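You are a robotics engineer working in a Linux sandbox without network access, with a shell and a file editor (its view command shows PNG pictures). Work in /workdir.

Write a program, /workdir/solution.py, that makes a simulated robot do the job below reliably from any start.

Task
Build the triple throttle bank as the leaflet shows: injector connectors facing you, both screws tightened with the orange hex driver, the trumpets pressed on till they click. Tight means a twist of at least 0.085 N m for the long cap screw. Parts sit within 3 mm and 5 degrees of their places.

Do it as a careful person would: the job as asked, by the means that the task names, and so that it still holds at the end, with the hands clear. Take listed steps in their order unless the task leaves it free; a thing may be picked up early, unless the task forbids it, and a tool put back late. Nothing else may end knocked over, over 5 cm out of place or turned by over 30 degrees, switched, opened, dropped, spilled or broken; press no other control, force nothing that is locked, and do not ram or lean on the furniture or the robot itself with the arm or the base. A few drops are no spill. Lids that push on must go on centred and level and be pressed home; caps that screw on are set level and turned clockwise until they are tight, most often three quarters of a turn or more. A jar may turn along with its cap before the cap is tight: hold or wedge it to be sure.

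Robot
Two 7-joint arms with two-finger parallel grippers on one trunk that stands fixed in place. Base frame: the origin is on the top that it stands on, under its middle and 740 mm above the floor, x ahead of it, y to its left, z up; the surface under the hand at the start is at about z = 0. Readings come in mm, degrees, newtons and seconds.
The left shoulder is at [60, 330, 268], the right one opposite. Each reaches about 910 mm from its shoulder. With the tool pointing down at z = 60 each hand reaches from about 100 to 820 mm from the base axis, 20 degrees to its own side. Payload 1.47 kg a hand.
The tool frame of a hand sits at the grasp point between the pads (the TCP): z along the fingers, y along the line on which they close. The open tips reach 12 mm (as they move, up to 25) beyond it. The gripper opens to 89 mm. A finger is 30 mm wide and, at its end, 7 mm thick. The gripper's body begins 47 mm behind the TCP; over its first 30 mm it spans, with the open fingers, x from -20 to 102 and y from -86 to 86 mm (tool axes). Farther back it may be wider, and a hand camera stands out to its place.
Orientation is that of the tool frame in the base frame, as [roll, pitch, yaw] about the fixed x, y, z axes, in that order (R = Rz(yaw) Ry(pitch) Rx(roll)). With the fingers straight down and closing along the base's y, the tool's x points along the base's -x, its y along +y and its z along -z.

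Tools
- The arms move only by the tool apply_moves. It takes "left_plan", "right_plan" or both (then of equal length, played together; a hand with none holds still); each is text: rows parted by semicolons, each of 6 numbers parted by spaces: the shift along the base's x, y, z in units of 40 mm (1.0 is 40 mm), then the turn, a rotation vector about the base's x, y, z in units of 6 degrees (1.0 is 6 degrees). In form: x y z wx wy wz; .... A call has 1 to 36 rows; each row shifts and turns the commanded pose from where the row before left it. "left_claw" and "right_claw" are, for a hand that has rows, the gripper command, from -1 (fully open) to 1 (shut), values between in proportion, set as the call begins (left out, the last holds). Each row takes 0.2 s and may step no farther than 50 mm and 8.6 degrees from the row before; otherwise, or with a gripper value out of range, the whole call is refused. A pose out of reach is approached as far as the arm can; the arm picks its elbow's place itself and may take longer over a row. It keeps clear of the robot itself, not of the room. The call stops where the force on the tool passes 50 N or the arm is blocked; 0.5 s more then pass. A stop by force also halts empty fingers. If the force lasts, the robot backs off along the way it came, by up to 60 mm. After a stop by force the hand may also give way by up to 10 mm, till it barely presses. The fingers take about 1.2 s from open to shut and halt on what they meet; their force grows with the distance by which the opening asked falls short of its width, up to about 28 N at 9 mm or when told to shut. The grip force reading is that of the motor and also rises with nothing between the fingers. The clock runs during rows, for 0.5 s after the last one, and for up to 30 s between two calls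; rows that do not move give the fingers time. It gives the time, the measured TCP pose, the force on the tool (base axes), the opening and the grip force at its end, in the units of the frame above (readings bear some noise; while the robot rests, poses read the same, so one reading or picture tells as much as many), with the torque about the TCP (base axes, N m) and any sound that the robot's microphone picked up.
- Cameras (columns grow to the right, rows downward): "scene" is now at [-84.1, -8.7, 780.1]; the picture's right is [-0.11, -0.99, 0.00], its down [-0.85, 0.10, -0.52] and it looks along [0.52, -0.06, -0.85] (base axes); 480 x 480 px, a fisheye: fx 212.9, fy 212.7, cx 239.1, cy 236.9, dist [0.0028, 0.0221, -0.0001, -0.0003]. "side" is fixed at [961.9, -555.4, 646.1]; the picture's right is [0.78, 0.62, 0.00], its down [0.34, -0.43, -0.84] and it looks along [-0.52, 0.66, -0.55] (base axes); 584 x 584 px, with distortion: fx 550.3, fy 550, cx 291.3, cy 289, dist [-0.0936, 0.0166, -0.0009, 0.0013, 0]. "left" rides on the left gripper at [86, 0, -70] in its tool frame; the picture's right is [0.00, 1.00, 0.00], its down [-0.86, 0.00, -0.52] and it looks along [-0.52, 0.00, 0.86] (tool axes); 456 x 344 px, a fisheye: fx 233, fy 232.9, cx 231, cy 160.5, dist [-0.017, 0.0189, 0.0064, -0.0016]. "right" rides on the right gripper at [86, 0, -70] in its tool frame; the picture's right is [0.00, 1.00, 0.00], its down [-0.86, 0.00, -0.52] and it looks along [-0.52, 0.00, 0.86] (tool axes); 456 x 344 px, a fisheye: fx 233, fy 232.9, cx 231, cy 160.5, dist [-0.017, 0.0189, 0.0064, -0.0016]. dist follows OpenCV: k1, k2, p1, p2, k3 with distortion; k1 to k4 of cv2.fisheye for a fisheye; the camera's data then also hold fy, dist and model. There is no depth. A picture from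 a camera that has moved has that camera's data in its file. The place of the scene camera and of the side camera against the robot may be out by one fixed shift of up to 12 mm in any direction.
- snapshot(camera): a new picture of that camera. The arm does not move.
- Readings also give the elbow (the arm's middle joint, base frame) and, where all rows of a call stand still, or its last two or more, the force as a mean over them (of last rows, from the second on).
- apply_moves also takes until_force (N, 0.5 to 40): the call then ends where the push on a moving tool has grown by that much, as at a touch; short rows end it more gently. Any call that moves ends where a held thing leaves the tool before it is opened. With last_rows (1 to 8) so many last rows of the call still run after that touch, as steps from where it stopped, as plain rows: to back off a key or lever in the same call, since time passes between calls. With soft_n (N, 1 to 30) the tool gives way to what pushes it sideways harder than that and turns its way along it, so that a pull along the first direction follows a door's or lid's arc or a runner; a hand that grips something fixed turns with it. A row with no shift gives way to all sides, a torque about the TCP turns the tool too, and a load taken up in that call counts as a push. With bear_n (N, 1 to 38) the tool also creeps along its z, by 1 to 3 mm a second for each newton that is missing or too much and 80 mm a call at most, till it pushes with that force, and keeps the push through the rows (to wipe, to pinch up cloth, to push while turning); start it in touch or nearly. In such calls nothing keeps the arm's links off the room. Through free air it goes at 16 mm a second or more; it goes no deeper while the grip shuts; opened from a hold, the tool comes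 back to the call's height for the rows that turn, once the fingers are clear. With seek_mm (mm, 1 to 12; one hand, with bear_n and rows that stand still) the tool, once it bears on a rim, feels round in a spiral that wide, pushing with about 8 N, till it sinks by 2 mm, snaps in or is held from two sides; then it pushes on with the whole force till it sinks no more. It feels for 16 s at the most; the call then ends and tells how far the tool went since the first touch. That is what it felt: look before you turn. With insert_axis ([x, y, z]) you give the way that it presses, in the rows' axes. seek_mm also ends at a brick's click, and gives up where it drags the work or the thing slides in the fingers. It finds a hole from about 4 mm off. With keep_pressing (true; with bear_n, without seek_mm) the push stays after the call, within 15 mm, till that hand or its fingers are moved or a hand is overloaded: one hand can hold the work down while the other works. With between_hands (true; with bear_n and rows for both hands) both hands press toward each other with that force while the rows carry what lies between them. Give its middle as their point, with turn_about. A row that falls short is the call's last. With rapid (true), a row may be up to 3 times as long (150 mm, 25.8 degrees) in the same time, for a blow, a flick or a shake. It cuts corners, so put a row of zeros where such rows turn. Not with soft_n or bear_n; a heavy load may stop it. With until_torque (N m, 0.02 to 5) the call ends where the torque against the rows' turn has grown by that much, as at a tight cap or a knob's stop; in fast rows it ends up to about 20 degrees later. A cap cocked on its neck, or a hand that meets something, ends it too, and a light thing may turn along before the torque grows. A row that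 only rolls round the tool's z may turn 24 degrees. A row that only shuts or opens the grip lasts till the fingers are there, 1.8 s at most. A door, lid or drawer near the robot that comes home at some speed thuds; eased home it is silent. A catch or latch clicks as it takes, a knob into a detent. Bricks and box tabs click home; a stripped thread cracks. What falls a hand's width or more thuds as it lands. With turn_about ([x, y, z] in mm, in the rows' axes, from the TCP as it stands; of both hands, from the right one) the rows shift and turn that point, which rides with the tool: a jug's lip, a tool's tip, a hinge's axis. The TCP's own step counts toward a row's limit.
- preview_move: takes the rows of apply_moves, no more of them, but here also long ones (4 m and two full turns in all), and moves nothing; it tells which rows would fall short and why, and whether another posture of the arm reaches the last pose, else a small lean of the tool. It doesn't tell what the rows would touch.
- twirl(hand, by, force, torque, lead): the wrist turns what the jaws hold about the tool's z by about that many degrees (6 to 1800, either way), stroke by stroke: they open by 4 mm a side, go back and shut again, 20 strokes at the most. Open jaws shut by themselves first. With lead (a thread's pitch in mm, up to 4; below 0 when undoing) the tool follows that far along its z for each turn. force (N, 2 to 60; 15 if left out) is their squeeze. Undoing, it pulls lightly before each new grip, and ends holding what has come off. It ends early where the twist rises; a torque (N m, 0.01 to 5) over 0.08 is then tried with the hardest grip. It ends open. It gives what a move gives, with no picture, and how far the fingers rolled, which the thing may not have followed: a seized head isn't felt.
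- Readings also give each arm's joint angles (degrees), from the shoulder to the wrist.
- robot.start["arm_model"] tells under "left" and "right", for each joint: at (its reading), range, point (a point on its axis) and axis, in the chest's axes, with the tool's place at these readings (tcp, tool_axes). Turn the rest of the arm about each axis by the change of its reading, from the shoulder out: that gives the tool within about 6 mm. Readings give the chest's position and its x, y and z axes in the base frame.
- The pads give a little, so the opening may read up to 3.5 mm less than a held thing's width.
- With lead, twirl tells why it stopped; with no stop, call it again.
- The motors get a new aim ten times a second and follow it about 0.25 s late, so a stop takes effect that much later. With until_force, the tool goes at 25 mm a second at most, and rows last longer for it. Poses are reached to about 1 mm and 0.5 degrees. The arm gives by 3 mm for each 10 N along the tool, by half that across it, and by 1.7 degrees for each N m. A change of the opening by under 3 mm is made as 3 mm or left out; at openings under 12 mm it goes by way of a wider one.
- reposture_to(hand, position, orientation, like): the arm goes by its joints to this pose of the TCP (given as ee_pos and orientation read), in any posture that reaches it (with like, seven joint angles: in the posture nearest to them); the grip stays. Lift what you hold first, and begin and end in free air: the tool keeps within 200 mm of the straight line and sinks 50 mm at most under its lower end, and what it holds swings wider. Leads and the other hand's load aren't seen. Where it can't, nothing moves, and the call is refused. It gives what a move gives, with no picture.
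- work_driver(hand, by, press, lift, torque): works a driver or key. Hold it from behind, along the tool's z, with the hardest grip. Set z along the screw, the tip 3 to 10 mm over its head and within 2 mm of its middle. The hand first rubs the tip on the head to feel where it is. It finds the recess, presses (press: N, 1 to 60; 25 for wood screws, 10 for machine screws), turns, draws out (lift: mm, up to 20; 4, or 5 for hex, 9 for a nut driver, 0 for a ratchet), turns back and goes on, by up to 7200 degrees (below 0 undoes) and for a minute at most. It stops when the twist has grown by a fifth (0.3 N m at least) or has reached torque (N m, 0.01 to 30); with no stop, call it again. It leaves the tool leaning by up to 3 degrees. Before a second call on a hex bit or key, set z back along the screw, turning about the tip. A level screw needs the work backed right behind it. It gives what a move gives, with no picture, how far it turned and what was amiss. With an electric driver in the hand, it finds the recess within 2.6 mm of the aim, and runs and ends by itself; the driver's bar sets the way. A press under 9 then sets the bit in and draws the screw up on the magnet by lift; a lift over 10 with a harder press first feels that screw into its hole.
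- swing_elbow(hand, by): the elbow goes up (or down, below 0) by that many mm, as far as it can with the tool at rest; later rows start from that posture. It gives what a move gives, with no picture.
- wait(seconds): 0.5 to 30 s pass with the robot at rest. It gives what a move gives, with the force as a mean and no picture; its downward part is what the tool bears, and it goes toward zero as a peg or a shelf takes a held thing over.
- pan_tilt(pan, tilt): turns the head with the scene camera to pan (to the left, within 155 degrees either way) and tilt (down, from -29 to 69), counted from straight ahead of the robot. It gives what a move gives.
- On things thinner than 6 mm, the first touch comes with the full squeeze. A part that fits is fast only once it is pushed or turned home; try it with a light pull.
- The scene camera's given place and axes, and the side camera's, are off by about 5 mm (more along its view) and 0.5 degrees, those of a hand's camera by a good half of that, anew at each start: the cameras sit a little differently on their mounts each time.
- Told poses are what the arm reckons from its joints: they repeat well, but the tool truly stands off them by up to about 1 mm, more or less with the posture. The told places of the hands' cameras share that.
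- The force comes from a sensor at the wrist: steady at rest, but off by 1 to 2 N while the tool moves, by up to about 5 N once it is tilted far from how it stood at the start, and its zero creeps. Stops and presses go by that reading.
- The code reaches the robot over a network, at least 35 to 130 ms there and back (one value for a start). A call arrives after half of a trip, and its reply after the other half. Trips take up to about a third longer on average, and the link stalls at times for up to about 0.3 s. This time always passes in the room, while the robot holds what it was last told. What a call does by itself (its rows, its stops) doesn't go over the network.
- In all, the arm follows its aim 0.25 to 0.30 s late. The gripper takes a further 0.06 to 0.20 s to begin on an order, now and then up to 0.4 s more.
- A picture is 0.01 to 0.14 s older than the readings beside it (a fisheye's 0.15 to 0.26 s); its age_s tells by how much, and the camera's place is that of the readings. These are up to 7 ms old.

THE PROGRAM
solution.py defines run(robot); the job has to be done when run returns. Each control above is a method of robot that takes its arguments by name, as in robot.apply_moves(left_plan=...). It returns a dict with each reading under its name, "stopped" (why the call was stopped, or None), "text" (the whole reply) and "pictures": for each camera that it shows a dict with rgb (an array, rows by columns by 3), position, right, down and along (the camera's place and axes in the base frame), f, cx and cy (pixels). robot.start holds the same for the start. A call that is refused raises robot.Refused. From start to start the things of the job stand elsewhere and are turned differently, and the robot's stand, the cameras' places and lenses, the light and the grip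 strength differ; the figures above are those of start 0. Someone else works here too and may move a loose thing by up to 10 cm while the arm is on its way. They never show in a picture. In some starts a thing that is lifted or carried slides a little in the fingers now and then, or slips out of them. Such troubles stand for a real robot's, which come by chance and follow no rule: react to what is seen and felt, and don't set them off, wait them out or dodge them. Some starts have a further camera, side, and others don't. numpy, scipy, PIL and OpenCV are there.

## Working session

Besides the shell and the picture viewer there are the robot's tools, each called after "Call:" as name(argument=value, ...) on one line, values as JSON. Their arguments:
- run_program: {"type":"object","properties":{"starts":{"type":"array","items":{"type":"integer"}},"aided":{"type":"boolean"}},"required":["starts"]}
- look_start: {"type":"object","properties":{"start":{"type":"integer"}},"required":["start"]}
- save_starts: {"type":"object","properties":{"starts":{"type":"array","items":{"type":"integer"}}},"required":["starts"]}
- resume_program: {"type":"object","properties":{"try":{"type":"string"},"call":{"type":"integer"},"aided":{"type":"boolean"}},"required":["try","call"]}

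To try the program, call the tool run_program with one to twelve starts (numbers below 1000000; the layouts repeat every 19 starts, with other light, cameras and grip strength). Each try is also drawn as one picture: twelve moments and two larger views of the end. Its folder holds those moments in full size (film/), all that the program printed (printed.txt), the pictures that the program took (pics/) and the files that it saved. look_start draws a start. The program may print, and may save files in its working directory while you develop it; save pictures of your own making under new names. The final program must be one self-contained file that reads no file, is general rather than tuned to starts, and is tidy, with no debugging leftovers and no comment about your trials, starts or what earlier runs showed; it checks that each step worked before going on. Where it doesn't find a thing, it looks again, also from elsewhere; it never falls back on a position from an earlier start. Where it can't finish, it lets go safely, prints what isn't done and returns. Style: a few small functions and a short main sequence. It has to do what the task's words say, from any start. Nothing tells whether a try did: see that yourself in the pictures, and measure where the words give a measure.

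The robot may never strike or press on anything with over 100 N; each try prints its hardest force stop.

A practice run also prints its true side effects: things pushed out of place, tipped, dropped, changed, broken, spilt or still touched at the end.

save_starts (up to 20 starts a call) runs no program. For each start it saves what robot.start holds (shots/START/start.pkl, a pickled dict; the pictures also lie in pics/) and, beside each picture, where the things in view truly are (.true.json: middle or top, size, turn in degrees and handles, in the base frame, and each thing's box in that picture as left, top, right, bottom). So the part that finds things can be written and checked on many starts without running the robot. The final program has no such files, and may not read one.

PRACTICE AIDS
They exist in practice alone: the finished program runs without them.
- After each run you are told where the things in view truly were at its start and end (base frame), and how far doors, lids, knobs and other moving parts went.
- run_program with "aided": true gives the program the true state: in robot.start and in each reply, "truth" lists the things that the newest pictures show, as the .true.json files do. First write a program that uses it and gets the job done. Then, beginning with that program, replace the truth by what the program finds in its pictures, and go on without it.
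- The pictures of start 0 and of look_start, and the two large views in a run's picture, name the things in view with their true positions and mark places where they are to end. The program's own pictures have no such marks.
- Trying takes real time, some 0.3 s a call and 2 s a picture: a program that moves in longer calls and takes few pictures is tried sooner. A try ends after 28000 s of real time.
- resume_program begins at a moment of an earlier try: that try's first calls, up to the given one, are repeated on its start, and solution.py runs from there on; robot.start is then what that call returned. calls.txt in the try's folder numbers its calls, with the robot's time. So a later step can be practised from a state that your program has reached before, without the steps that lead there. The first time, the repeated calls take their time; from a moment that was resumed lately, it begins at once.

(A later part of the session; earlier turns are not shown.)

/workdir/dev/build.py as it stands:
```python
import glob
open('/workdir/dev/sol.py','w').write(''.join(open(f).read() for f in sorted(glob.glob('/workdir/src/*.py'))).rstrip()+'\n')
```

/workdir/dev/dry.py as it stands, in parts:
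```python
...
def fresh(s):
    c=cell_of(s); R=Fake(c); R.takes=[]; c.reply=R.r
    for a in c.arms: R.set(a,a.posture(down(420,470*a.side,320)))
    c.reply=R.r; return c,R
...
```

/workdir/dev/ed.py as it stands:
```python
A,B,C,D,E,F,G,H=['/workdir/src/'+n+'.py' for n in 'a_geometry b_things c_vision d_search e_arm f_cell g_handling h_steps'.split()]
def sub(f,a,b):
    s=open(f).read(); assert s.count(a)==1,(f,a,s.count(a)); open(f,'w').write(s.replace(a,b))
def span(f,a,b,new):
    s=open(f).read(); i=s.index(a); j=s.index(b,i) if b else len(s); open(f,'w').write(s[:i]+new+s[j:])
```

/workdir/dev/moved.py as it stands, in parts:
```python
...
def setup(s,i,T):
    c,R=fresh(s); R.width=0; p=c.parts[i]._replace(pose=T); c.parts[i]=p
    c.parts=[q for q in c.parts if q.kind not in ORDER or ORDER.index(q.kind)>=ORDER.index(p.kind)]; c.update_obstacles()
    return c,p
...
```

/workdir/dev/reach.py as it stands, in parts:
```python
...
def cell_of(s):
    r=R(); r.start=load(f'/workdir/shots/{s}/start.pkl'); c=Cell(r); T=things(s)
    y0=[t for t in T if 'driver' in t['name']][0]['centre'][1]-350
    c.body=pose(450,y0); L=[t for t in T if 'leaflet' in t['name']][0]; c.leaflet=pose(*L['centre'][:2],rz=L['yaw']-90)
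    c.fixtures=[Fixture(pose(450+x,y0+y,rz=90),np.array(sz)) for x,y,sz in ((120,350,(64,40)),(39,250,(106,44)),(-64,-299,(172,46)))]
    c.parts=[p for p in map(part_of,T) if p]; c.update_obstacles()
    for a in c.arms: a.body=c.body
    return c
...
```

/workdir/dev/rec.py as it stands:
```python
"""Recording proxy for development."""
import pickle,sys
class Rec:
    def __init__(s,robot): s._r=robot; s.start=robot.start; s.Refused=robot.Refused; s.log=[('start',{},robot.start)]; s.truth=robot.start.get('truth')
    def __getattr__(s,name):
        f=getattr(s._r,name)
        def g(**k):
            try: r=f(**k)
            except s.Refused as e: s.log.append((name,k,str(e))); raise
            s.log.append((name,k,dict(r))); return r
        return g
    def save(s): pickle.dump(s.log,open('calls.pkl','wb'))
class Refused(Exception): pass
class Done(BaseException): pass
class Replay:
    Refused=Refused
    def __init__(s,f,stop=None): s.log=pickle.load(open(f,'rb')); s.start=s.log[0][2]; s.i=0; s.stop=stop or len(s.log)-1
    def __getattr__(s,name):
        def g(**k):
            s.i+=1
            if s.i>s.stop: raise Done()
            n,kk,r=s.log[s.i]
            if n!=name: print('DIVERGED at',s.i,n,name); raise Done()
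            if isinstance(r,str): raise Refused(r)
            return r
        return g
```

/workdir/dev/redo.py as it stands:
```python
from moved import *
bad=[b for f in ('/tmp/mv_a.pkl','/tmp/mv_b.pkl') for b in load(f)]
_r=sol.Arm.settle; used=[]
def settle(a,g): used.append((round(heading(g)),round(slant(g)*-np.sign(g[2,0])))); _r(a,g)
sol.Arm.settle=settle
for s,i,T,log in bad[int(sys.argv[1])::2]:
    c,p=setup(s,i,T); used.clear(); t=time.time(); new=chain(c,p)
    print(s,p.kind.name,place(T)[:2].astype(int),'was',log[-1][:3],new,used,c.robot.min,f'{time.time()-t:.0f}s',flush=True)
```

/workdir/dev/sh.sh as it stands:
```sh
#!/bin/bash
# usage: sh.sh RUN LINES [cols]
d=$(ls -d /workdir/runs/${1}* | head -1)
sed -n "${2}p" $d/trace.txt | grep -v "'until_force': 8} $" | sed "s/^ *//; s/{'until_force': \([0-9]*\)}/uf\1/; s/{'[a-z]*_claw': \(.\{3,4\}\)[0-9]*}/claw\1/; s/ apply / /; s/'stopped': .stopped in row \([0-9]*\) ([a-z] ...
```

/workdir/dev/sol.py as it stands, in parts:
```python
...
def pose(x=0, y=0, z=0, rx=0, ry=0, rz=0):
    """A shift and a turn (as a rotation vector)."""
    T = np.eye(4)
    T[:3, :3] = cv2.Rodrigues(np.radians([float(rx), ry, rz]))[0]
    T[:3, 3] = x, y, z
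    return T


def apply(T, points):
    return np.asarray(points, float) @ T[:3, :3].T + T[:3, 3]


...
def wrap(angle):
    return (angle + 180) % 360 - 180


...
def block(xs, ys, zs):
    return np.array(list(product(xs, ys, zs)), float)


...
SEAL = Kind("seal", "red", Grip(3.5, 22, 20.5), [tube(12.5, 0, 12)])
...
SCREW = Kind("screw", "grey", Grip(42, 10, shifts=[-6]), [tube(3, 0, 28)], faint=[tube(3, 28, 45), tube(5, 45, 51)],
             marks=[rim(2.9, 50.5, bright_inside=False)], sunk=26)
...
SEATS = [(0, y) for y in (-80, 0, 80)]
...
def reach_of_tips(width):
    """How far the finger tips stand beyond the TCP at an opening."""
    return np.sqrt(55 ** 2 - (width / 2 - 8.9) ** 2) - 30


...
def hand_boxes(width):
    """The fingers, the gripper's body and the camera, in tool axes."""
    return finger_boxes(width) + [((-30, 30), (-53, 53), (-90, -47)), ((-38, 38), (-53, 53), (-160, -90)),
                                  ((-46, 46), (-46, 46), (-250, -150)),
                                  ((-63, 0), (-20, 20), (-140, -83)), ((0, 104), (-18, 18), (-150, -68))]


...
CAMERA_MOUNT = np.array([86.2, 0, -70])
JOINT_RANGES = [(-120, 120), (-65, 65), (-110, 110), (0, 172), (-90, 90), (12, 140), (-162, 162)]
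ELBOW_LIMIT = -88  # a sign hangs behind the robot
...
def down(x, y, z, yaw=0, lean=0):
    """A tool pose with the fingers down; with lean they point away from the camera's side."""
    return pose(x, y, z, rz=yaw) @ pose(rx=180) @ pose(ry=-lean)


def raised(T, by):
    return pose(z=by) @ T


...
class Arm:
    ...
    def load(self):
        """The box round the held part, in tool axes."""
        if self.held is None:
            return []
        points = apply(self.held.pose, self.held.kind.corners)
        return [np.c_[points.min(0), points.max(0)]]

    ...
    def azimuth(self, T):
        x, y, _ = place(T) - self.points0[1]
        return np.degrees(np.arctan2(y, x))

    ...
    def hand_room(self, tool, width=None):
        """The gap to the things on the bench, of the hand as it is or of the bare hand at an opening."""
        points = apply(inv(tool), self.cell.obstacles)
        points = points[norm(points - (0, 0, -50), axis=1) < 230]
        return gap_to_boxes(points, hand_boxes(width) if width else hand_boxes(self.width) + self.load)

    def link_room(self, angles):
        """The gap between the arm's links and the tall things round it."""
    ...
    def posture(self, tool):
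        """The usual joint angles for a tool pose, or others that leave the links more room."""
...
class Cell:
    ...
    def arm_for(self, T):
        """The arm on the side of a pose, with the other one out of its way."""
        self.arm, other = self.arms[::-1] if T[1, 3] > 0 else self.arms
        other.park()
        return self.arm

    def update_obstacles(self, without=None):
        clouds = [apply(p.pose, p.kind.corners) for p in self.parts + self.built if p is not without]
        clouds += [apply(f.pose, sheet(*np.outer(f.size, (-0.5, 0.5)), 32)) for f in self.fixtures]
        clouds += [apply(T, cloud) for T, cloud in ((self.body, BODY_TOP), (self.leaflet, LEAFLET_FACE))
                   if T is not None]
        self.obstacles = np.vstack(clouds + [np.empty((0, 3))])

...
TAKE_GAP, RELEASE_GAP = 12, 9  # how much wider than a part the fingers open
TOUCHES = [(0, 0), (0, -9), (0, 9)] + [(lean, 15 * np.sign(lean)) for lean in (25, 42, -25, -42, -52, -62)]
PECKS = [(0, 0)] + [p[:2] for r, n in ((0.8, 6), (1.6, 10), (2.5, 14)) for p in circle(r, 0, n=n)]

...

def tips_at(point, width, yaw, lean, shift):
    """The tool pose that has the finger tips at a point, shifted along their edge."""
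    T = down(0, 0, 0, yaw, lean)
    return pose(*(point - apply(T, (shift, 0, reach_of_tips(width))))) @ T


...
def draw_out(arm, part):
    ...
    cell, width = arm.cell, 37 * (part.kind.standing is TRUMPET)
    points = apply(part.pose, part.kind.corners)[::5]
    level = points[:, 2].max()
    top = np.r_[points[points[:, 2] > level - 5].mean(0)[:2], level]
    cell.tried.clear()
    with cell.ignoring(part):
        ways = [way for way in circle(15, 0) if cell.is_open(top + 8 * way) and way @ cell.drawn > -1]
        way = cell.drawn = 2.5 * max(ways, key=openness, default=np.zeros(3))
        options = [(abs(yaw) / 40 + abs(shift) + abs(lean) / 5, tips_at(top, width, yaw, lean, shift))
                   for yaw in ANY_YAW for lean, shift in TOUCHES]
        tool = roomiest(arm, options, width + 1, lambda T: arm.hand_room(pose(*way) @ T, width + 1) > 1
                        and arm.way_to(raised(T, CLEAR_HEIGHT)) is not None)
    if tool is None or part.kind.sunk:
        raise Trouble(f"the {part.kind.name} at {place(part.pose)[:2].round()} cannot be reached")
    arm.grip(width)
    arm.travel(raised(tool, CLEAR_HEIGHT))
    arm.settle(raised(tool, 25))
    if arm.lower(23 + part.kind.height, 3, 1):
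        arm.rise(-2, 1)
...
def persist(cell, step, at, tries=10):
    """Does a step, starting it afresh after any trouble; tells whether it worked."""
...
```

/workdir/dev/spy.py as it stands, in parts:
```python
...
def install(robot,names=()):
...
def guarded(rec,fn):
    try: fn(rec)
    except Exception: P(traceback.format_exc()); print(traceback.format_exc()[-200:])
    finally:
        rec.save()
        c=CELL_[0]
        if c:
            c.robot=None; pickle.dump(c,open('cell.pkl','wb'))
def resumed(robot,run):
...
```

```bash
cd /workdir/dev; cat > dbg1.py <<'E'
from moved import *
bad=[b for f in ('/tmp/mv_a.pkl','/tmp/mv_b.pkl') for b in load(f)]
for s,i,T,log in bad:
    if (s,int(T[0,3])) not in ((17,161),(15,206),(14,276),(6,131)): continue
    c,p=setup(s,i,T); arm=c.arm_for(T); width=0
    P=apply(T,p.kind.corners)[::5]; lv=P[:,2].max(); top=np.r_[P[P[:,2]>lv-5].mean(0)[:2],lv]
    c.update_obstacles(without=p); print(s,p.kind.name,top)
    sol.JOINT_RANGES[:]=[(-120, 120), (-80, 80), (-130, 130), (0, 176), (-120, 120), (8, 165), (-181, 181)]
    out=[]
    for yaw,lean in product(range(-180,180,15),(42,48,-42,-52,-62,-70)):
        G=tips_at(top,width,yaw,lean,15*np.sign(lean))
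        r=[int(arm.hand_room(raised(G,z),width+1)) for z in (0,20,40,80)]
        if r[0]<2 or abs(wrap(yaw+180*(lean<0)-arm.azimuth(T)))>115: continue
        q=arm.posture(G); q2=arm.posture(raised(G,80))
        out.append(f'  {yaw} {lean} {r} {None if q is None else q.round().astype(int).tolist()} {q2 is not None}')
    print('\n'.join(out[:24]))
E
timeout 560 python3 dbg1.py
```

```text
6 injector [ 131.9 -382.8   68. ]
  -180 -42 [77, 76, 76, 75] [30, -35, -47, 167, -26, 86, -169] False
  -180 -52 [77, 77, 76, 75] [30, -14, -43, 161, -16, 83, -178] True
  -180 -62 [78, 77, 77, 76] [30, 3, -40, 154, -8, 85, 174] True
  -180 -70 [76, 78, 77, 76] [30, 15, -38, 149, -3, 88, 169] True
  -165 -42 [59, 60, 61, 64] [30, -34, -37, 169, -26, 85, -176] True
  -165 -52 [56, 58, 59, 62] [30, -15, -32, 163, -18, 83, 179] True
  -165 -62 [55, 56, 57, 61] [30, 1, -29, 157, -12, 84, 174] True
  -165 -70 [46, 54, 56, 60] [30, 12, -27, 151, -9, 87, 172] True
  -150 42 [99, 99, 99, 99] None False
  -150 48 [99, 99, 99, 99] None False
  -150 -42 [33, 36, 39, 46] [30, -35, -26, 172, -26, 84, 177] False
  -150 -52 [27, 31, 34, 42] [30, -17, -21, 166, -20, 82, 175] True
  -150 -62 [21, 25, 29, 37] [30, -2, -18, 160, -16, 84, 174] True
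  -150 -70 [17, 21, 25, 33] [30, 9, -16, 154, -14, 86, 173] True
  -135 42 [99, 99, 99, 99] None False
  -135 48 [99, 99, 99, 99] None False
  -135 -42 [5, 11, 15, 25] [45, -43, -32, 175, -32, 89, 177] False
  -120 42 [99, 99, 99, 99] None False
  -120 48 [99, 99, 99, 99] None False
  -105 42 [99, 99, 99, 99] None False
  -105 48 [99, 99, 99, 99] None False
  -90 42 [99, 99, 99, 99] [60, 44, -125, 168, 35, 92, -14] False
  -90 48 [99, 99, 99, 99] [60, 29, -129, 165, 27, 87, -7] False
  -75 42 [99, 99, 99, 99] [60, 50, -115, 165, 37, 96, -24] False
14 seal [ 277.5 -108.9   12. ]

15 spacer [ 206.3 -219.7   30. ]
  -75 42 [11, 3, 0, -1] None False
  -75 48 [13, 4, 1, 0] None False
  -60 42 [10, 3, -1, -2] [30, -22, -38, 174, 27, 52, 36] False
  -60 48 [11, 5, 1, 0] [30, -14, -40, 170, 33, 58, 26] True
  -45 42 [8, 3, 0, -1] [30, -13, -29, 167, 28, 58, 26] True
  -45 48 [9, 3, 0, 0] [30, -5, -32, 162, 32, 64, 19] True
  -30 42 [4, 3, -1, -2] [30, -7, -23, 161, 25, 63, 19] True
  -30 48 [8, 3, 0, 0] [30, 0, -25, 156, 28, 68, 14] True
  -15 48 [4, 2, 0, 1] [30, 4, -18, 151, 22, 71, 11] True
  105 -42 [11, 3, 0, -1] None False
  105 -52 [13, 4, 1, 1] [30, -20, -53, 175, 34, 53, -151] False
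  105 -62 [14, 9, 1, 4] [30, 4, -53, 167, 49, 71, -173] True
  105 -70 [17, 11, 2, 7] [30, 24, -53, 160, 56, 89, 173] True
  120 -42 [9, 3, -1, -2] [30, -22, -37, 174, 27, 52, -144] False
  120 -52 [12, 5, 3, 2] [30, -7, -42, 167, 37, 63, -161] True
  120 -62 [14, 6, 4, 5] [30, 11, -44, 159, 45, 77, -175] True
  120 -70 [15, 9, 4, 9] [30, 25, -46, 152, 49, 90, 175] True
  135 -42 [8, 3, 0, -1] [30, -13, -29, 167, 28, 58, -154] True
  135 -52 [10, 5, 0, 2] [30, 0, -34, 159, 34, 68, -166] True
  135 -62 [12, 6, 5, 6] [30, 15, -37, 152, 39, 80, -176] True
  135 -70 [13, 6, 6, 9] [30, 27, -38, 145, 42, 90, 177] True
  150 -42 [4, 3, -1, -2] [30, -7, -23, 161, 25, 63, -161] True
  150 -52 [8, 3, 1, 1] [30, 5, -26, 153, 29, 72, -169] True
  150 -62 [9, 5, 2, 5] [30, 18, -29, 145, 33, 82, -177] True
17 seal [ 162.1 -232.9   12. ]
  -75 -62 [6, -1, -8, -22] None False
  -60 42 [16, 15, 19, 21] None False
  -60 48 [23, 23, 27, 26] None False
  -60 -52 [5, -2, -9, -17] None True
  -60 -62 [16, 8, 0, -13] None True
  -45 42 [7, 3, 7, 13] [30, -19, -35, 175, 22, 54, 26] True
  -45 48 [10, 8, 11, 16] [30, -8, -36, 170, 28, 59, 17] True
  -45 -52 [11, 2, -3, -16] None True
  -45 -62 [16, 14, 5, -7] [45, 19, 51, 159, -43, 78, -175] True
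  -30 -42 [2, -3, -7, -14] None False
  -30 -52 [15, 7, 0, -11] [60, -11, 48, 175, -31, 57, 163] True
  -30 -62 [18, 21, 11, -2] [45, 17, 60, 165, -49, 77, -174] True
  -30 -70 [9, 22, 29, 9] [60, 29, 47, 158, -50, 86, -167] True
  120 48 [4, 2, -4, -17] None True
  120 -42 [9, 2, 0, 8] None False
  120 -52 [19, 19, 23, 29] [30, -9, -49, 174, 32, 58, -164] True
  120 -62 [26, 37, 39, 33] [30, 13, -48, 164, 44, 74, 178] True
  120 -70 [26, 38, 44, 34] [30, 30, -48, 157, 49, 87, 167] True
  135 42 [17, 12, 3, -11] None True
  135 48 [3, 22, 12, -3] None True
  135 -42 [7, 3, 0, 8] [30, -19, -35, 175, 22, 54, -154] True
  135 -52 [13, 13, 15, 19] [30, -2, -37, 167, 32, 63, -169] True
  135 -62 [21, 19, 22, 26] [30, 15, -39, 158, 39, 75, 178] True
  135 -70 [25, 24, 26, 32] [30, 28, -39, 151, 42, 86, 170] True
```

```bash
cd /workdir/dev; cat > dbg2.py <<'E'
from moved import *
c,R=fresh(13); arm=c.arms[0]
sol.JOINT_RANGES[:]=[(-120, 120), (-100, 100), (-130, 130), (0, 176), (-120, 120), (-50, 165), (-181, 181)]
for xy in ((629,-574),(656,-544),(690,-590),(690,0)):
  for lean in (0,-15,-25,-42):
    G=tips_at(np.r_[xy,4],22,arm.azimuth(pose(*xy)),lean,0); q=arm.posture(G); q2=arm.posture(raised(G,80))
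    print(xy,lean,None if q is None else (q.round().astype(int).tolist(),round(arm.link_room(q))),None if q2 is None else q2.round().astype(int).tolist())
E
timeout 560 python3 dbg2.py
```

```text
(629, -574) 0 None None
(629, -574) -15 None [15, 34, -43, 106, 37, 37, -24]
(629, -574) -25 None [30, 39, -57, 113, 65, 31, -43]
(629, -574) -42 None [30, 36, -51, 118, 111, 15, -87]
(656, -544) 0 None None
(656, -544) -15 None [15, 35, -40, 103, 35, 38, -22]
(656, -544) -25 None [30, 40, -54, 110, 62, 31, -41]
(656, -544) -42 None [30, 37, -48, 115, 109, 15, -85]
(690, -590) 0 None None
(690, -590) -15 None None
(690, -590) -25 None None
(690, -590) -42 None None
(690, 0) 0 None None
(690, 0) -15 ([45, 53, -24, 80, 29, 37, -16], 13) [45, 46, -24, 79, 24, 45, -13]
(690, 0) -25 ([45, 49, -19, 92, 36, 19, -24], 19) [30, 38, -3, 94, 4, 23, -2]
(690, 0) -42 ([45, 50, -13, 90, 109, 1, -96], 17) [30, 36, 1, 108, 25, -7, -23]
```

```bash
cd /workdir/dev; cat > e61.py <<'E'
from ed import *
sub(G,"""TOUCHES = [(0, 0), (0, -9), (0, 9)] + [(lean, 15 * np.sign(lean)) for lean in (25, 42, -25, -42, -52, -62)]
""","""# Ways to put the finger tips on a part, as (lean, shift, roll); leaning further would ground the camera.
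TOUCHES = [(0, -9, 0), (0, 9, 0)] + [(lean, 15 * np.sign(lean), roll)
                                     for lean in (0, 25, 42, -25, -42, -55) for roll in (0, -20, 20, -40, 40)
                                     if lean + abs(roll) < 70]
""")
sub(G,'''def tips_at(point, width, yaw, lean, shift):
    """The tool pose that has the finger tips at a point, shifted along their edge."""
    T = down(0, 0, 0, yaw, lean)
    return pose(*(point - apply(T, (shift, 0, reach_of_tips(width))))) @ T
''','''def tips_at(point, width, yaw, lean, shift, roll=0):
    """The tool pose that has the finger tips at a point, shifted along their edge; with roll, the lower tip."""
    T = down(0, 0, 0, yaw, lean) @ pose(rx=roll)
    return pose(*(point - apply(T, (shift, np.sign(roll) * (width / 2 + 7), reach_of_tips(width))))) @ T
''')
sub(G,"""        options = [(abs(yaw) / 40 + abs(shift) + abs(lean) / 5, tips_at(top, width, yaw, lean, shift))
                   for yaw in ANY_YAW for lean, shift in TOUCHES]
""","""        options = [(abs(yaw) / 40 + np.abs(touch) @ (0.2, 1, 1), tips_at(top, width, yaw, *touch))
                   for yaw in ANY_YAW for touch in TOUCHES]
""")
sub(E,"(12, 140), (-162, 162)]","(12, 140), (-166, 166)]")
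E
python3 e61.py; python3 build.py
python3 - <<'E'
import sys; sys.path.insert(0,'/workdir/dev')
from sol import *
for t in TOUCHES:
    T=tips_at(np.r_[0,0,0.],0,0,*t); print(t,round(min(apply(T,block(*b))[:,2].min() for b in hand_boxes(1)[2:]),1),end='; ')
E
sed -i 's/used.append((round(heading(g)),round(slant(g)\*-np.sign(g\[2,0\]))))/used.append((round(heading(g)),round(np.degrees(np.arcsin(-g[2,0]))),round(np.degrees(np.arcsin(-g[2,1])))))/' redo.py
timeout 560 python3 redo.py 0 > /tmp/o0.txt 2>&1 & timeout 560 python3 redo.py 1 > /tmp/o1.txt 2>&1; wait; cat /tmp/o0.txt /tmp/o1.txt
```

```text
(0, -9, 0) 13.9; (0, 9, 0) 13.9; (0, np.int64(0), 0) 13.9; (0, np.int64(0), -20) 10.5; (0, np.int64(0), 20) 10.5; (0, np.int64(0), -40) 5.8; (0, np.int64(0), 40) 5.8; (25, np.int64(15), 0) 12.6; (25, np.int64(15), -20) 9.5; (25, np.int64(15), 20) 9.5; (25, np.int64(15), -40) 5.3; (25, np.int64(15), 40) 5.3; (42, np.int64(15), 0) 9.0; (42, np.int64(15), -20) 2.1; (42, np.int64(15), 20) 2.1; (-25, np.int64(-15), 0) 12.6; (-25, np.int64(-15), -20) 9.5; (-25, np.int64(-15), 20) 9.5; (-25, np.int64(-15), -40) 5.3; (-25, np.int64(-15), 40) 5.3; (-42, np.int64(-15), 0) 10.3; (-42, np.int64(-15), -20) 7.8; (-42, np.int64(-15), 20) 7.8; (-42, np.int64(-15), -40) 4.3; (-42, np.int64(-15), 40) 4.3; (-55, np.int64(-15), 0) 8.0; (-55, np.int64(-15), -20) 6.0; (-55, np.int64(-15), 20) 6.0; (-55, np.int64(-15), -40) 2.1; (-55, np.int64(-15), 40) 2.1; 2 seal [ 245 -445] was !!! ['!!! d has no free way to [ 248. -446.  111.]'] [] {'link': (78, ''), 'j6': (81, '')} 3s
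6 injector [ 131 -382] was !!! [[158, -409], [184, -435], 'ok'] [(135, -55, 0), (0, 42, 0)] {'link': (8, ''), 'j6': (78, '')} 24s
12 spacer [ 138 -299] was ok [[174, -309], 'ok'] [(-15, 42, 0)] {'link': (19, ''), 'j6': (67, '')} 10s
14 injector [ 175 -105] was !!! [[208, -123], 'ok'] [(135, -55, 0)] {'link': (21, ''), 'j6': (55, '')} 8s
16 seal [516 -46] was ok [[526, -82], 'ok'] [(0, 0, 0)] {'link': (21, ''), 'j6': (38, '')} 2s
18 trumpet [167 417] was ok [[193, 444], 'ok'] [(0, 42, 0)] {'link': (16, ''), 'j6': (73, '')} 12s
1 injector [ 138 -425] was !!! [[156, -458], [175, -490], [194, -523], 'ok'] [(-135, -55, 0), (0, 42, 0), (0, 42, 0)] {'link': (10, ''), 'j6': (77, '')} 32s
1 trumpet [179 233] was !!! [[211, 251], 'ok'] [(-120, -55, 0)] {'link': (9, ''), 'j6': (67, '')} 3s
7 trumpet [167 409] was ok [[193, 435], 'ok'] [(0, 42, 0)] {'link': (24, ''), 'j6': (73, '')} 10s
11 trumpet [198 272] was ok [[230, 290], 'ok'] [(15, 42, 0)] {'link': (33, ''), 'j6': (68, '')} 3s
13 seal [ 656 -544] was !!! [[624, -525], 'ok'] [(45, 25, -36)] {'link': (4, ''), 'j6': (16, '')} 33s
15 spacer [ 206 -219] was !!! [[232, -245], 'ok'] [(150, -55, 11)] {'link': (28, ''), 'j6': (63, '')} 3s
17 seal [ 136 -403] was ok [[155, -435], [174, -468], 'ok'] [(0, 42, 0), (0, 42, 0)] {'link': (7, ''), 'j6': (61, '')} 45s
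17 rail [683  65] was !!! [[650, 84], 'ok'] [(0, -25, 0)] {'link': (12, ''), 'j6': (18, '')} 5s
6 injector [ 164 -313] was ok [[201, -323], 'ok'] [(-15, 42, 0)] {'link': (29, ''), 'j6': (76, '')} 7s
6 injector [ 157 -454] was ok [[176, -487], 'ok'] [(0, 42, 0)] {'link': (8, ''), 'j6': (77, '')} 12s
14 seal [ 276 -108] was !!! ['!!!  seal at [ 277. -109.] cannot be reached'] [] {'link': (69, ''), 'j6': (81, '')} 2s
14 trumpet [177 401] was ok [[196, 433], 'ok'] [(30, 42, 0)] {'link': (19, ''), 'j6': (72, '')} 5s
16 injector [ 171 -406] was ok [[197, -433], 'ok'] [(0, 42, 0)] {'link': (20, ''), 'j6': (79, '')} 13s
18 trumpet [185 343] was ok [[217, 361], 'ok'] [(30, 42, 0)] {'link': (24, ''), 'j6': (71, '')} 5s
1 trumpet [162 373] was ok [[194, 392], 'ok'] [(0, 42, 0)] {'link': (14, ''), 'j6': (73, '')} 12s
3 trumpet [221 299] was ok [[248, 325], 'ok'] [(75, 0, 20)] {'link': (29, ''), 'j6': (68, '')} 3s
11 spacer [ 140 -379] was ok [[167, -406], 'ok'] [(0, 42, 0)] {'link': (20, ''), 'j6': (70, '')} 24s
13 seal [ 629 -574] was !!! ['!!!  seal at [ 630. -574.] cannot be reached'] [] {'link': (40, ''), 'j6': (81, '')} 31s
13 trumpet [181 231] was !!! ['!!! hand has no free way to [185. 232. 108.]'] [] {'link': (40, ''), 'j6': (81, '')} 2s
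15 spacer [ 145 -266] was ok [[182, -266], 'ok'] [(-15, 42, 0)] {'link': (15, ''), 'j6': (65, '')} 6s
17 seal [ 161 -232] was !!! [[194, -251], 'ok'] [(135, -55, 0)] {'link': (34, ''), 'j6': (67, '')} 5s
```

```bash
cd /workdir; python3 dev/lint.py; cat dev/wrapper.py; cp dev/wrapper.py solution.py
```

```text
lines 1485 max len 117
long fit 37
['# The mix of R, G, B that brings a colour out, and its bounds in (log R/G, log B/G).', "# The finger tips' height on a part, its width, the opening asked, and the turns and shifts to choose from.", '# one end may rest on something', "# the height of the body's base plate", '# a sign hangs behind the robot', '# with a load the robot declines wider swings of a joint, or takes ways of its own', '# driving swings the shoulder inward', '# out from under something', '# how far ahead and aside things can lie', '# the length of the block that the screws stand in', '# finger tips at this height pass over all loose parts but the driver', '# how much wider than a part the fingers open', '# Ways to put the finger tips on a part, as (lean, shift, roll); leaning further would ground the camera.', "# of the fingers' lower corner", '# it touches something of its colour', '# it gets a look from another side', '# the fingers centre it', '# the ground behind it is too dark', '# N m, twice what the screws need', '# it may have dropped into its place', '# it has rolled onto its edge and is held by its faces', '# it has gone home by itself', '# at that height the bit shows against the rail', '# a poor picture may defeat a fit']
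import sys; sys.path.insert(0,'/workdir/dev')
import sol, spy
def run(robot): spy.guarded(spy.install(robot), sol.run)
```

Call:
run_program(starts=[55], aided=true)

```text
start 55: the program ran to its end; ended at 2056 s after 1187 calls; force stops 0; side effects: none; picture: runs/054_start55/film.png
truly, at the start (base frame, mm): seat seal middle [455.0, -286.0, 6.0], turned 106.0 degrees; rail injector middle [542.0, -291.0, 34.0], turned 165.0 degrees; seat seal middle [233.0, -431.0, 6.0], turned 128.0 degrees; rail injector middle [598.0, -384.0, 34.0], turned 153.0 degrees; seat seal middle [258.0, -260.0, 6.0], turned 35.0 degrees; rail injector middle [422.0, -505.0, 34.0], turned -162.0 degrees; rail spacer middle [326.0, -87.0, 15.0], turned 3.0 degrees; rail spacer middle [636.0, -231.0, 15.0], turned 65.0 degrees; fuel rail middle [585.0, 6.0, 16.0], turned -90.0 degrees; long cap screw middle [490.0, 203.0, 30.0], turned 90.0 degrees; long cap screw middle [490.0, 247.0, 30.0], turned 90.0 degrees; intake trumpet middle [437.0, 487.0, 23.0], turned -67.0 degrees; intake trumpet middle [579.0, 238.0, 23.0], turned 122.0 degrees; intake trumpet middle [427.0, 372.0, 23.0], turned 51.0 degrees; triple bank leaflet middle [171.0, 11.0, 133.0], turned 92.0 degrees; large hex driver middle [570.0, 325.0, 80.0], turned 90.0 degrees
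truly, at the end (base frame, mm): seat seal middle [450.0, -105.0, 51.0], turned 105.0 degrees; rail injector middle [457.0, -105.0, 69.0], turned 88.0 degrees; seat seal middle [450.0, 55.0, 51.0], turned 148.0 degrees; rail injector middle [457.0, 55.0, 69.0], turned 88.0 degrees; seat seal middle [450.0, -25.0, 51.0], turned 36.0 degrees; rail injector middle [457.0, -25.0, 70.0], turned 88.0 degrees; rail spacer middle [475.0, -65.0, 75.0], turned 2.0 degrees; rail spacer middle [475.0, 15.0, 75.0], turned 77.0 degrees; fuel rail middle [462.0, -12.0, 106.0], turned 90.0 degrees; long cap screw middle [475.0, -65.0, 76.0], turned 68.0 degrees; long cap screw middle [475.0, 15.0, 76.0], turned 65.0 degrees; intake trumpet middle [400.0, 55.0, 98.0], turned 75.0 degrees; intake trumpet middle [400.0, -105.0, 98.0], turned 93.0 degrees; intake trumpet middle [400.0, -25.0, 98.0], turned 51.0 degrees; large hex driver middle [571.0, 324.0, 80.0], turned 89.0 degrees
Trouble: the injector is not in its place.
Trouble: the spacer slipped out of the fingers.
Trouble: the screw is not tight.
Trouble: the trumpet slipped out of the fingers.
```

```bash
cd /workdir; cp dev/sol.py solution.py; cp -r src src_054; grep -n -E "^\s*(>|!) (draw_out|fit_|take|put_back|tighten|drive|twist|check_hold the|recover|return_driver)" runs/054_start55/trace.txt | grep -v "fit_part\|fit_body\|fit_loosely" | cut -c1-170 | head -120
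```

```text
134:  > take right seal[454.8 -286.9 -0.0 h0.0] s1.00 [-0.0 0.0 28.5 h0.0]
215:  > take right seal[257.9 -261.4 -0.0 h0.0] s1.00 [3.3 0.0 29.2 h-0.0 t10.0]
222:  > put_back right
258:  > take right seal[520.7 -479.7 -0.0 h0.0] s1.00 [-0.0 0.0 28.5 h-15.0]
333:  > take right seal[233.3 -432.3 -0.0 h0.0] s1.00 [0.9 -0.5 30.6 h-30.0 t20.0]
349:  > put_back right
387:  > take right seal[518.6 -479.8 -0.0 h0.0] s1.00 [-0.0 -0.0 28.5 h-15.0]
483:  > take right injector[594.9 -391.4 0.0 h62.4] s0.85 [0.0 0.0 79.9 h-60.0]
499:    ! check_hold the injector slipped out of the fingers
508:> recover 
537:  > take right injector[540.3 -298.5 0.0 h74.7] s0.84 [0.0 0.0 79.9 h-60.0]
599:  > take right injector[424.0 -512.5 -0.0 h106.0] s0.89 [-0.0 -0.0 79.9 h-90.0]
656:  > take right fallen injector[523.9 -167.0 0.0 h17.8] s0.50 [3.2 0.0 29.5 h-0.0 t38.0]
664:  > put_back right
709:  > take right fallen injector[555.4 -395.5 0.0 h100.7] s0.63 [3.2 -0.0 29.5 h0.0 t38.0]
717:  > put_back right
761:  > take right injector[550.6 -450.7 -0.0 h7.0] s0.94 [0.0 0.0 79.9 h-15.0]
824:  > take right spacer[637.2 -232.5 -0.0 h-0.0] s0.90 [-0.0 -0.0 39.0 h-0.0]
835:      ! check_hold the spacer slipped out of the fingers
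837:    ! take the spacer slipped out of the fingers
840:> recover 
859:  > take right spacer[327.2 -88.0 0.0 h-0.0] s1.00 [-0.0 -0.0 39.0 h-0.0]
983:  > take right spacer[636.9 -232.7 -0.0 h-0.0] s0.95 [-0.0 -0.0 39.0 h-0.0]
1040:  > take left rail[598.5 18.2 -0.0 h-180.0] s0.69 [0.0 0.0 42.0 h90.0]
1101:  > take left screw[490.7 203.0 4.0 h-0.0] s1.00 [5.8 -1.6 66.9 h-15.0]
1149:  > take left screw[491.1 247.1 4.0 h-0.0] s1.00 [6.0 -0.0 66.9 h0.0]
1203:  > take left driver[571.6 325.6 4.0 h30.4] s0.98 [-0.0 0.0 113.8 h0.0]
1284:> recover 
1285:  > put_back left
1325:  > take left driver[571.7 325.8 4.0 h30.5] s0.98 [-0.0 0.0 113.8 h-0.0]
1353:> twist left
1403:> twist left
1412:> put_back left
1518:  > take left trumpet[579.9 238.2 -0.0 h0.0] s0.99 [-0.0 0.0 50.0 h30.0]
1595:  > take left trumpet[429.0 372.8 -0.0 h0.0] s0.99 [-0.0 0.0 50.0 h0.0]
1664:  > take left trumpet[438.3 487.7 -0.0 h0.0] s1.00 [-0.0 -0.0 50.0 h15.0]
1678:      ! check_hold the trumpet slipped out of the fingers
1680:    ! take the trumpet slipped out of the fingers
1683:> recover 
1710:  > take left fallen trumpet[394.7 571.1 0.0 h119.3] s0.96 [0.0 -0.0 30.0 h-0.0]
1723:  > put_back left
1759:  > take left fallen trumpet[401.6 423.7 -0.0 h1.5] s0.84 [1.7 -0.0 34.6 h0.0 t38.0]
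1771:  > put_back left
1804:  > take left trumpet[402.1 415.2 -0.0 h-0.0] s0.99 [-0.0 0.0 50.0 h15.0]
1860:> recover 
```

```bash
cd /workdir/dev; cat spy.py; ./sh.sh 054_start55 "1203,1356" 200
```

```text
"""Debug tracing by monkeypatching."""
import sol, numpy as np, functools, traceback, pickle
from sol import *
from rec import Rec
np.set_printoptions(precision=1,suppress=True,linewidth=170)
LOG=open('trace.txt','w'); DEPTH=[0]; CELL_=[None]
def P(*a): print('  '*DEPTH[0]+' '.join(str(x) for x in a),file=LOG,flush=True)
def fmt(v):
    if isinstance(v,sol.Part): return f'{v.kind.name}{fmt(v.pose)} s{v.score:.2f}'
    if isinstance(v,np.ndarray) and v.shape==(4,4):
        tilt=np.degrees(np.arccos(min(1,abs(v[2,2]))))
        return f'[{v[0,3]:.1f} {v[1,3]:.1f} {v[2,3]:.1f} h{heading(v):.1f}'+(f' t{tilt:.1f}]' if tilt>0.3 else ']')
    if isinstance(v,(sol.Arm,sol.Kind)): return v.name
    if isinstance(v,(sol.Cell,sol.View)): return ''
    if isinstance(v,(tuple,list)): return '('+' '.join(fmt(x) for x in v)+')'
    if isinstance(v,float): return f'{v:.2f}'
    return str(v)
def trace(owner,name,nest=True):
    f=getattr(owner,name)
    @functools.wraps(f)
    def g(*a,**k):
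        if nest: P('>',name,*[fmt(x) for x in a]); DEPTH[0]+=1
        try: r=f(*a,**k)
        except Trouble as e: P('!',name,e); raise
        finally:
            if nest: DEPTH[0]-=1
        if nest:
            if r is not None: P('<',name,fmt(r))
        else: P('=',name,*[fmt(x) for x in a[:2]],'->',fmt(r))
        return r
    setattr(owner,name,g)
SKIP=('left','right','chest','head','text','truth','pictures','clock','arm_model','stops so far','stopped in')
def install(robot,names=()):
    rec=Rec(robot); old=sol.Cell.call
    def call(s,control,**k):
        CELL_[0]=s
        try: r=old(s,control,**k)
        except Trouble as e: P('REFUSED',control,k,e); raise
        if control=='wait': return r
        h=k.get('hand') or ('left' if 'left_plan' in k else 'right'); a=s.arms[h=='left']; R=s.reply
        extra={x:v for x,v in R.items() if not x.startswith(SKIP) and v is not None}
        opt={x:v for x,v in k.items() if not x.endswith('plan') and x not in('hand','position','orientation','like')}
        P(f'#{len(rec.log)-1} {R["clock"]:.0f}s',control[:5],h[0],fmt(a.tool),'F',a.read('contact_force'),'w',a.width,opt or '',extra or '')
        return r
    sol.Cell.call=call
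    oldlook=sol.Arm.look
    def look(s):
        v=oldlook(s); T=rec.log[-1][2].get('truth') or []
        near=[t for t in T if np.hypot(*(np.array(t['centre'][:2])-place(s.tool)[:2]))<45]
        if s.held:
            k=s.held.kind.standing; C=s.carried.pose@s.held.kind.frame; mid=apply(C,{'injector':(7,0,34),'rail':(11,11.5,16)}.get(k.name,(0,0,k.height/2)))
            c=[t for t in T if t['name'].endswith(k.name)]
            if c:
                t=min(c,key=lambda t:norm(t['centre']-mid))
                P(f'#{len(rec.log)-1} HELD',k.name,'err(tool)',(t['centre']-mid)@s.tool[:3,:3],'tilt',t['tilt'],'dyaw',round(wrap(t['yaw']-90-heading(C))) if not k.round else '','w',s.width)
                return v
        near=[t for t in near if np.hypot(*(np.array(t['centre'][:2])-place(s.tool)[:2]))<30]
        P(f'#{len(rec.log)-1} look',*[f"TRUE {t['name'].split()[-1]} {t['centre']} y{t['yaw']} t{t['tilt']}" for t in near])
        return v
    sol.Arm.look=look
    for n in ('fit_part','fit_body'): trace(sol,n,False)
    oldfit=sol.fit
    def fit(views,e,colour,T,fr,axes=None,reach=6,lens=0):
        r=oldfit(views,e,colour,T,fr,axes,reach,lens)
        if reach==12 or colour=='black': P('SLIDE',colour,(place(r[0])-place(T))@views[0].tool[:3,:3],f'tilt {turn_between(T,r[0])@views[0].tool[:3,1]:.1f} s{r[1]:.2f}')
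        return r
    sol.fit=fit
    sol.print=lambda *a: (P('PRINT',*a),print(*a))
    for n in ('plan_grasp','resting_place','fetch','sight','close_in','take','put_back','check_hold','recover','offer','feel_in','press_seal','press_trumpet','let_go','seen_at','twist','face_connector','make_room','draw_out',*names):
        if hasattr(sol,n): trace(sol,n)
    if hasattr(sol,'STEPS'): sol.STEPS[:]=[(w,p,[getattr(sol,f.__name__,f) for f in fs]) for w,p,fs in sol.STEPS]
    return rec
def guarded(rec,fn):
    try: fn(rec)
    except Exception: P(traceback.format_exc()); print(traceback.format_exc()[-200:])
    finally:
        rec.save()
        c=CELL_[0]
        if c:
            c.robot=None; pickle.dump(c,open('cell.pkl','wb'))
def resumed(robot,run):
    import glob
    c=pickle.load(open(sorted(glob.glob(f'/workdir/runs/{run}*'))[0]+'/cell.pkl','rb'))
    c.robot=robot; c.reply=robot.start; c.sounds=''
    K={(k.name,k.frame.round(1).tobytes()):k for b in vars(sol).values() if isinstance(b,sol.Kind) for k in [b,*b.fallen]}
    fix=lambda p: p and p._replace(kind=K[p.kind.name,p.kind.frame.round(1).tobytes()])
    c.holder=getattr(c,'holder',None)
    c.parts=[fix(p) for p in c.parts]; c.built=[fix(p) for p in c.built]
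    for a in c.arms: a.held=fix(a.held)
    c.update_obstacles(); return c
> take left driver[571.6 325.6 4.0 h30.4] s0.98 [-0.0 0.0 113.8 h0.0]
#763 991s l [571.7 325.8 117.9 h30.4] F [-0.7 -0.3  0.3] w 26.8 claw1.0 
#765 look TRUE driver [570.0, 325.0, 80.0] y90.0 t0
= fit_part () driver[571.6 325.6 4.0 h30.4] s0.98 -> driver[571.4 325.0 4.0 h30.7] s1.00
#766 994s l [572.3 326.1 127.2 h30.4] F [-0.3 -0.6 -0.5] w 26.8  
#767 995s l [571.7 325.7 197.4 h30.3] F [-1.  -0.1 -1.3] w 26.8  
< fetch left
> offer left [25.0 -40.0 107.5 h0.0] 52
#768 998s repos l [478.6 -63.1 312.7 h-0.1 t0.5] F [-0.8 -0.1 -0.5] w 26.8  
> check_hold left
#771 HELD driver err(tool) [-1.4  0.2  1. ] tilt 1 dyaw -30 w 26.8
SLIDE orange [0.  0.  1.3] tilt -0.0 s1.00
SLIDE black [ 0.   0.2 -0. ] tilt 0.0 s0.71
SLIDE orange [ 0.   0.  -0.3] tilt -0.0 s0.95
SLIDE black [ 0. -0.  0.] tilt 0.0 s0.76
< check_hold 
= fit_body () [451.5 -24.8 0.0 h0.1] -> ([451.4 -24.3 0.0 h0.0] 0.86)
< offer [477.3 -64.6 222.5 h-0.2 t0.8]
#777 1055s work_ l [477.2 -73.7 220.3 h160.6 t0.8] F [-0.9 -1.5 -1.5] w 26.8 {'by': 3600, 'press': 10, 'lift': 5, 'torque': 0.14} {'stopped': 'the bit has found no recess', 'turned': 51.0}
#778 1057s l [477.4 -72.6 235.7 h161.2 t0.9] F [-0.3  0.  -0.3] w 26.8  
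#779 1059s l [477.4 -73.1 270.2 h161.2 t0.9] F [-0.5  0.1 -0.7] w 26.8  
> offer left [25.0 -40.0 107.5 h0.0] 52
#780 1060s repos l [478.9 -69.5 270.9 h-159.0 t1.7] F [-0.3 -0.6 -1. ] w 26.8  
#781 1062s repos l [480.0 -66.6 277.2 h-118.9 t2.0] F [-0.7 -0.7 -0.6] w 26.8  
#782 1064s repos l [479.8 -64.9 286.0 h-79.2 t2.0] F [-0.8 -0.2 -0.6] w 26.8  
#783 1065s repos l [479.7 -64.2 298.5 h-39.6 t1.4] F [-0.6 -0.4 -0.4] w 26.8  
#784 1067s repos l [478.0 -64.2 314.4 h-0.4 t0.6] F [-0.5 -0.5 -0.8] w 26.8  
> check_hold left
#787 HELD driver err(tool) [-2.3  1.1  3.2] tilt 2 dyaw -30 w 26.8
SLIDE orange [0.  0.  1.5] tilt 0.0 s0.90
SLIDE black [ 0.   0.4 -0. ] tilt 0.0 s0.60
SLIDE orange [ 0.   0.  -0.7] tilt 0.0 s0.90
SLIDE black [-0.  -0.1  0. ] tilt 0.0 s0.76
< check_hold 
= fit_body () [451.5 -24.8 0.0 h0.1] -> ([451.5 -24.6 0.0 h0.1] 0.82)
< offer [478.1 -64.8 223.2 h-0.2 t2.6]
#793 1133s work_ l [473.7 -64.1 226.6 h164.9 t1.6] F [-0.1 -0.4 -0.9] w 26.8 {'by': 3600, 'press': 10, 'lift': 5, 'torque': 0.14} {'turned': 411.0}
#794 1134s l [477.9 -63.7 227.3 h165.0] F [-0.9 -0.4 -0.8] w 26.8  
#795 1181s work_ l [473.9 -62.9 228.7 h141.2 t1.2] F [-0.5 -0.4 -0.2] w 26.8 {'by': 3600, 'press': 10, 'lift': 5, 'torque': 0.14} {'turned': 392.0}
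#796 1182s l [476.6 -64.9 228.1 h141.2] F [-0.4 -0.7 -0.9] w 26.8  
#797 1248s work_ l [474.8 -63.1 228.0 h141.8 t0.4] F [-0.1 -0.2 -0.6] w 26.8 {'by': 3600, 'press': 10, 'lift': 5, 'torque': 0.14} {'turned': 582.0}
#798 1249s l [473.7 -62.2 228.6 h141.8 t0.4] F [-0.2 -0.1 -0.3] w 26.8  
#799 1272s work_ l [475.2 -65.2 221.9 h-59.5 t1.6] F [ 0.  -0.4  0.8] w 26.8 {'by': 3600, 'press': 10, 'lift': 5, 'torque': 0.14} {'stopped': 'the twist has grown', 'turned': 126.0}
#800 1274s l [475.3 -65.2 236.7 h-59.5 t1.6] F [-0.4 -0.2 -0.5] w 26.8  
#801 1276s l [475.3 -65.4 272.0 h-59.5 t1.6] F [-0.1 -0.3 -0.4] w 26.8  
> offer left [25.0 -40.0 107.5 h0.0] 52
#802 1277s repos l [483.2 -59.4 283.7 h-28.8 t2.1] F [-0.3  0.  -0.6] w 26.8  
#803 1278s repos l [479.3 -64.9 314.7 h-0.4 t2.6] F [ 0.1 -0.4 -0.4] w 26.8  
> check_hold left
#806 HELD driver err(tool) [-4.2  0.5  7.2] tilt 3 dyaw -30 w 26.8
SLIDE orange [0.  0.  3.7] tilt -0.0 s1.00
SLIDE black [-0.   0.1 -0. ] tilt -0.0 s0.48
SLIDE orange [0.  0.  1.4] tilt -0.0 s1.00
SLIDE black [-0. -0.  0.] tilt -0.0 s0.73
< check_hold 
= fit_body () [451.5 -24.8 0.0 h0.1] -> ([451.5 -24.5 0.0 h0.1] 0.81)
< offer [477.0 -64.8 228.3 h-0.2 t0.7]
#812 1298s work_ l [477.8 -65.1 222.1 h-14.3 t0.7] F [ 0.1 -0.3  0.7] w 26.8 {'by': 3600, 'press': 10, 'lift': 5, 'torque': 0.14} {'stopped': 'the twist has grown', 'turned': 4.0}
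#813 1300s l [478.4 -64.9 237.1 h-14.3 t0.7] F [-0.2 -0.2 -0.7] w 26.8  
#814 1302s l [477.3 -64.7 272.3 h-14.3 t0.7] F [ 0.  -0.2 -0.3] w 26.8  
PRINT Trouble: the screw is not tight.
> recover 
> put_back left
> resting_place left
< resting_place driver[571.6 325.6 4.0 h30.4] s1.00
#815 1304s repos l [564.3 121.6 244.4 h7.0 t2.1] F [ 0.  -0.2 -0.7] w 26.8  
#816 1305s repos l [572.5 326.2 228.7 h30.2 t0.8] F [ 0.1 -0.3 -0.7] w 26.8  
> check_hold left
#818 HELD driver err(tool) [-3.1  0.   2.6] tilt 1 dyaw -30 w 26.8
SLIDE orange [0. 0. 0.] tilt 0.0 s1.00
SLIDE black [-0.  -0.2  0. ] tilt -0.0 s0.73
SLIDE orange [0.  0.  0.3] tilt 0.0 s1.00
SLIDE black [ 0.  0. -0.] tilt 0.0 s0.70
< check_hold 
> feel_in left [571.9 325.4 125.1 h30.1 t1.4] 50 7
#821 1319s l [572.2 325.9 127.7 h30.1 t1.2] F [-0.1 -0.2  0.8] w 26.8 uf6 {TOUCH r36}
> let_go left 85
#822 1320s l [572.1 325.9 127.7 h30.1 t1.2] F [ 0.1 -0.1  0.2] w 36.1 claw0.19 
#823 1322s l [572.0 326.3 212.2 h30.0 t1.2] F [ 0.  -0.2  0. ] w 36.1  
> fetch  driver
> sight left driver[571.6 325.6 4.0 h30.4] s1.00 0
#824 1324s repos l [551.7 326.3 293.6 h-0.4 t0.3] F [0.1 0.  0.1] w 36.1  
#826 look TRUE driver [570.0, 325.0, 80.0] y90.0 t0
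= fit_part () trumpet[428.8 373.8 -0.0 h-0.0] s1.00 -> trumpet[428.8 373.8 -0.0 h-0.0] s0.96
= fit_part () trumpet[437.7 488.6 -0.0 h0.0] s1.00 -> trumpet[437.7 488.6 -0.0 h0.0] s0.97
= fit_part () trumpet[580.3 238.9 -0.0 h-0.0] s1.00 -> trumpet[580.3 238.9 -0.0 h-0.0] s0.95
= fit_part () driver[571.6 326.1 4.0 h30.9] s1.00 -> driver[571.6 326.0 4.0 h30.2] s1.00
= fit_part () fallen driver[520.9 325.0 0.0 h3.5] s1.00 -> fallen driver[520.8 325.0 -0.0 h2.3] s0.29
< sight driver[571.6 326.0 4.0 h30.2] s0.56
> plan_grasp left driver[571.6 326.0 4.0 h30.2] s0.56
< plan_grasp ([-0.0 0.0 113.8 h-0.0] True)
> close_in left driver[571.6 326.0 4.0 h30.2] s0.56 [-0.0 0.0 113.8 h-0.0]
#827 1327s l [551.9 326.3 293.9 h-0.4] F [ 0.1 -0.4  0.3] w 38.7 claw0.12 
#828 1328s repos l [572.1 326.4 209.1 h30.3] F [ 0.1 -0.5  0.3] w 38.7  
#830 look TRUE driver [570.0, 325.0, 80.0] y90.0 t0
= fit_part () driver[571.6 326.0 4.0 h30.2] s0.56 -> driver[571.4 325.8 4.0 h29.6] s1.00
#833 look TRUE driver [570.0, 325.0, 80.0] y90.0 t0
= fit_part () driver[571.4 325.8 4.0 h29.6] s1.00 -> driver[571.7 325.8 4.0 h30.5] s0.98
< close_in driver[571.7 325.8 4.0 h30.5] s0.98
> take left driver[571.7 325.8 4.0 h30.5] s0.98 [-0.0 0.0 113.8 h-0.0]
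#837 1340s l [571.6 324.8 117.5 h30.2] F [-0.1 -0.6  0.2] w 26.8 claw1.0 
#839 look TRUE driver [571.0, 324.0, 80.0] y90.0 t1
= fit_part () driver[571.7 325.8 4.0 h30.5] s0.98 -> driver[571.9 324.8 4.0 h31.7] s1.00
#840 1342s l [571.5 325.3 127.9 h30.2] F [-0.4 -0.2 -0.6] w 26.8  
#841 1344s l [571.6 325.8 198.0 h30.2] F [-0.1  0.2 -0.7] w 26.8  
< fetch left
> offer left [25.0 -40.0 107.5 h0.0] 52
#842 1346s repos l [477.2 -62.9 312.4 h-1.6] F [-0.2 -0.4 -0.6] w 26.8  
> check_hold left
#845 HELD driver err(tool) [-1.   0.3 -0.5] tilt 0 dyaw -32 w 26.8
SLIDE orange [-0.   0.  -0.3] tilt -0.0 s1.00
SLIDE black [-0.  -0.6 -0. ] tilt -0.0 s0.76
SLIDE orange [-0.  0.  0.] tilt -0.0 s1.00
SLIDE black [-0. -0. -0.] tilt -0.0 s0.76
< check_hold 
= fit_body () [451.5 -24.8 0.0 h0.1] -> ([451.5 -24.4 0.0 h0.1] 0.87)
< offer [476.4 -64.0 220.7 h-1.4 t0.5]
#851 1376s work_ l [474.7 -64.4 211.8 h-20.5 t0.7] F [-0.2 -0.6  1.1] w 26.8 {'by': 3600, 'press': 10, 'lift': 5, 'torque': 0.14} {'stopped': 'the twist has grown', 'turned': 4.0}
> twist left
#852 1376s l [475.0 -64.4 211.8 h-20.5 t0.6] F [-1.3 -0.1  3.7] w 26.8  
#853 1377s l [475.2 -64.5 211.8 h-23.5 t0.5] F [-0.5  0.7  3.5] w 26.8  
#854 1378s l [475.4 -64.5 211.9 h-26.4 t0.4] F [-1.   0.4  3.8] w 26.8  
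```

```bash
cd /workdir; cat > solution.py <<'E'
import sys; sys.path.insert(0,'/workdir/dev')
import sol, spy, reach
from sol import *
def go(robot):
    c=spy.resumed(robot,'054_start55')
    c.built=[p for p in c.built if p.kind is SEAL][:2]; c.holder=None
    c.parts=[p for p in reach.cell_of(17).parts if p.kind not in (SEAL,SCREW)]
    c.arm=c.arms[0]; c.update_obstacles()
    print(sol.persist(c,sol.fit_seal,SEATS[2],4)); sol.persist(c,sol.withdraw,None)
def run(robot): spy.guarded(spy.install(robot), go)
E
```

```text
(no output)
```

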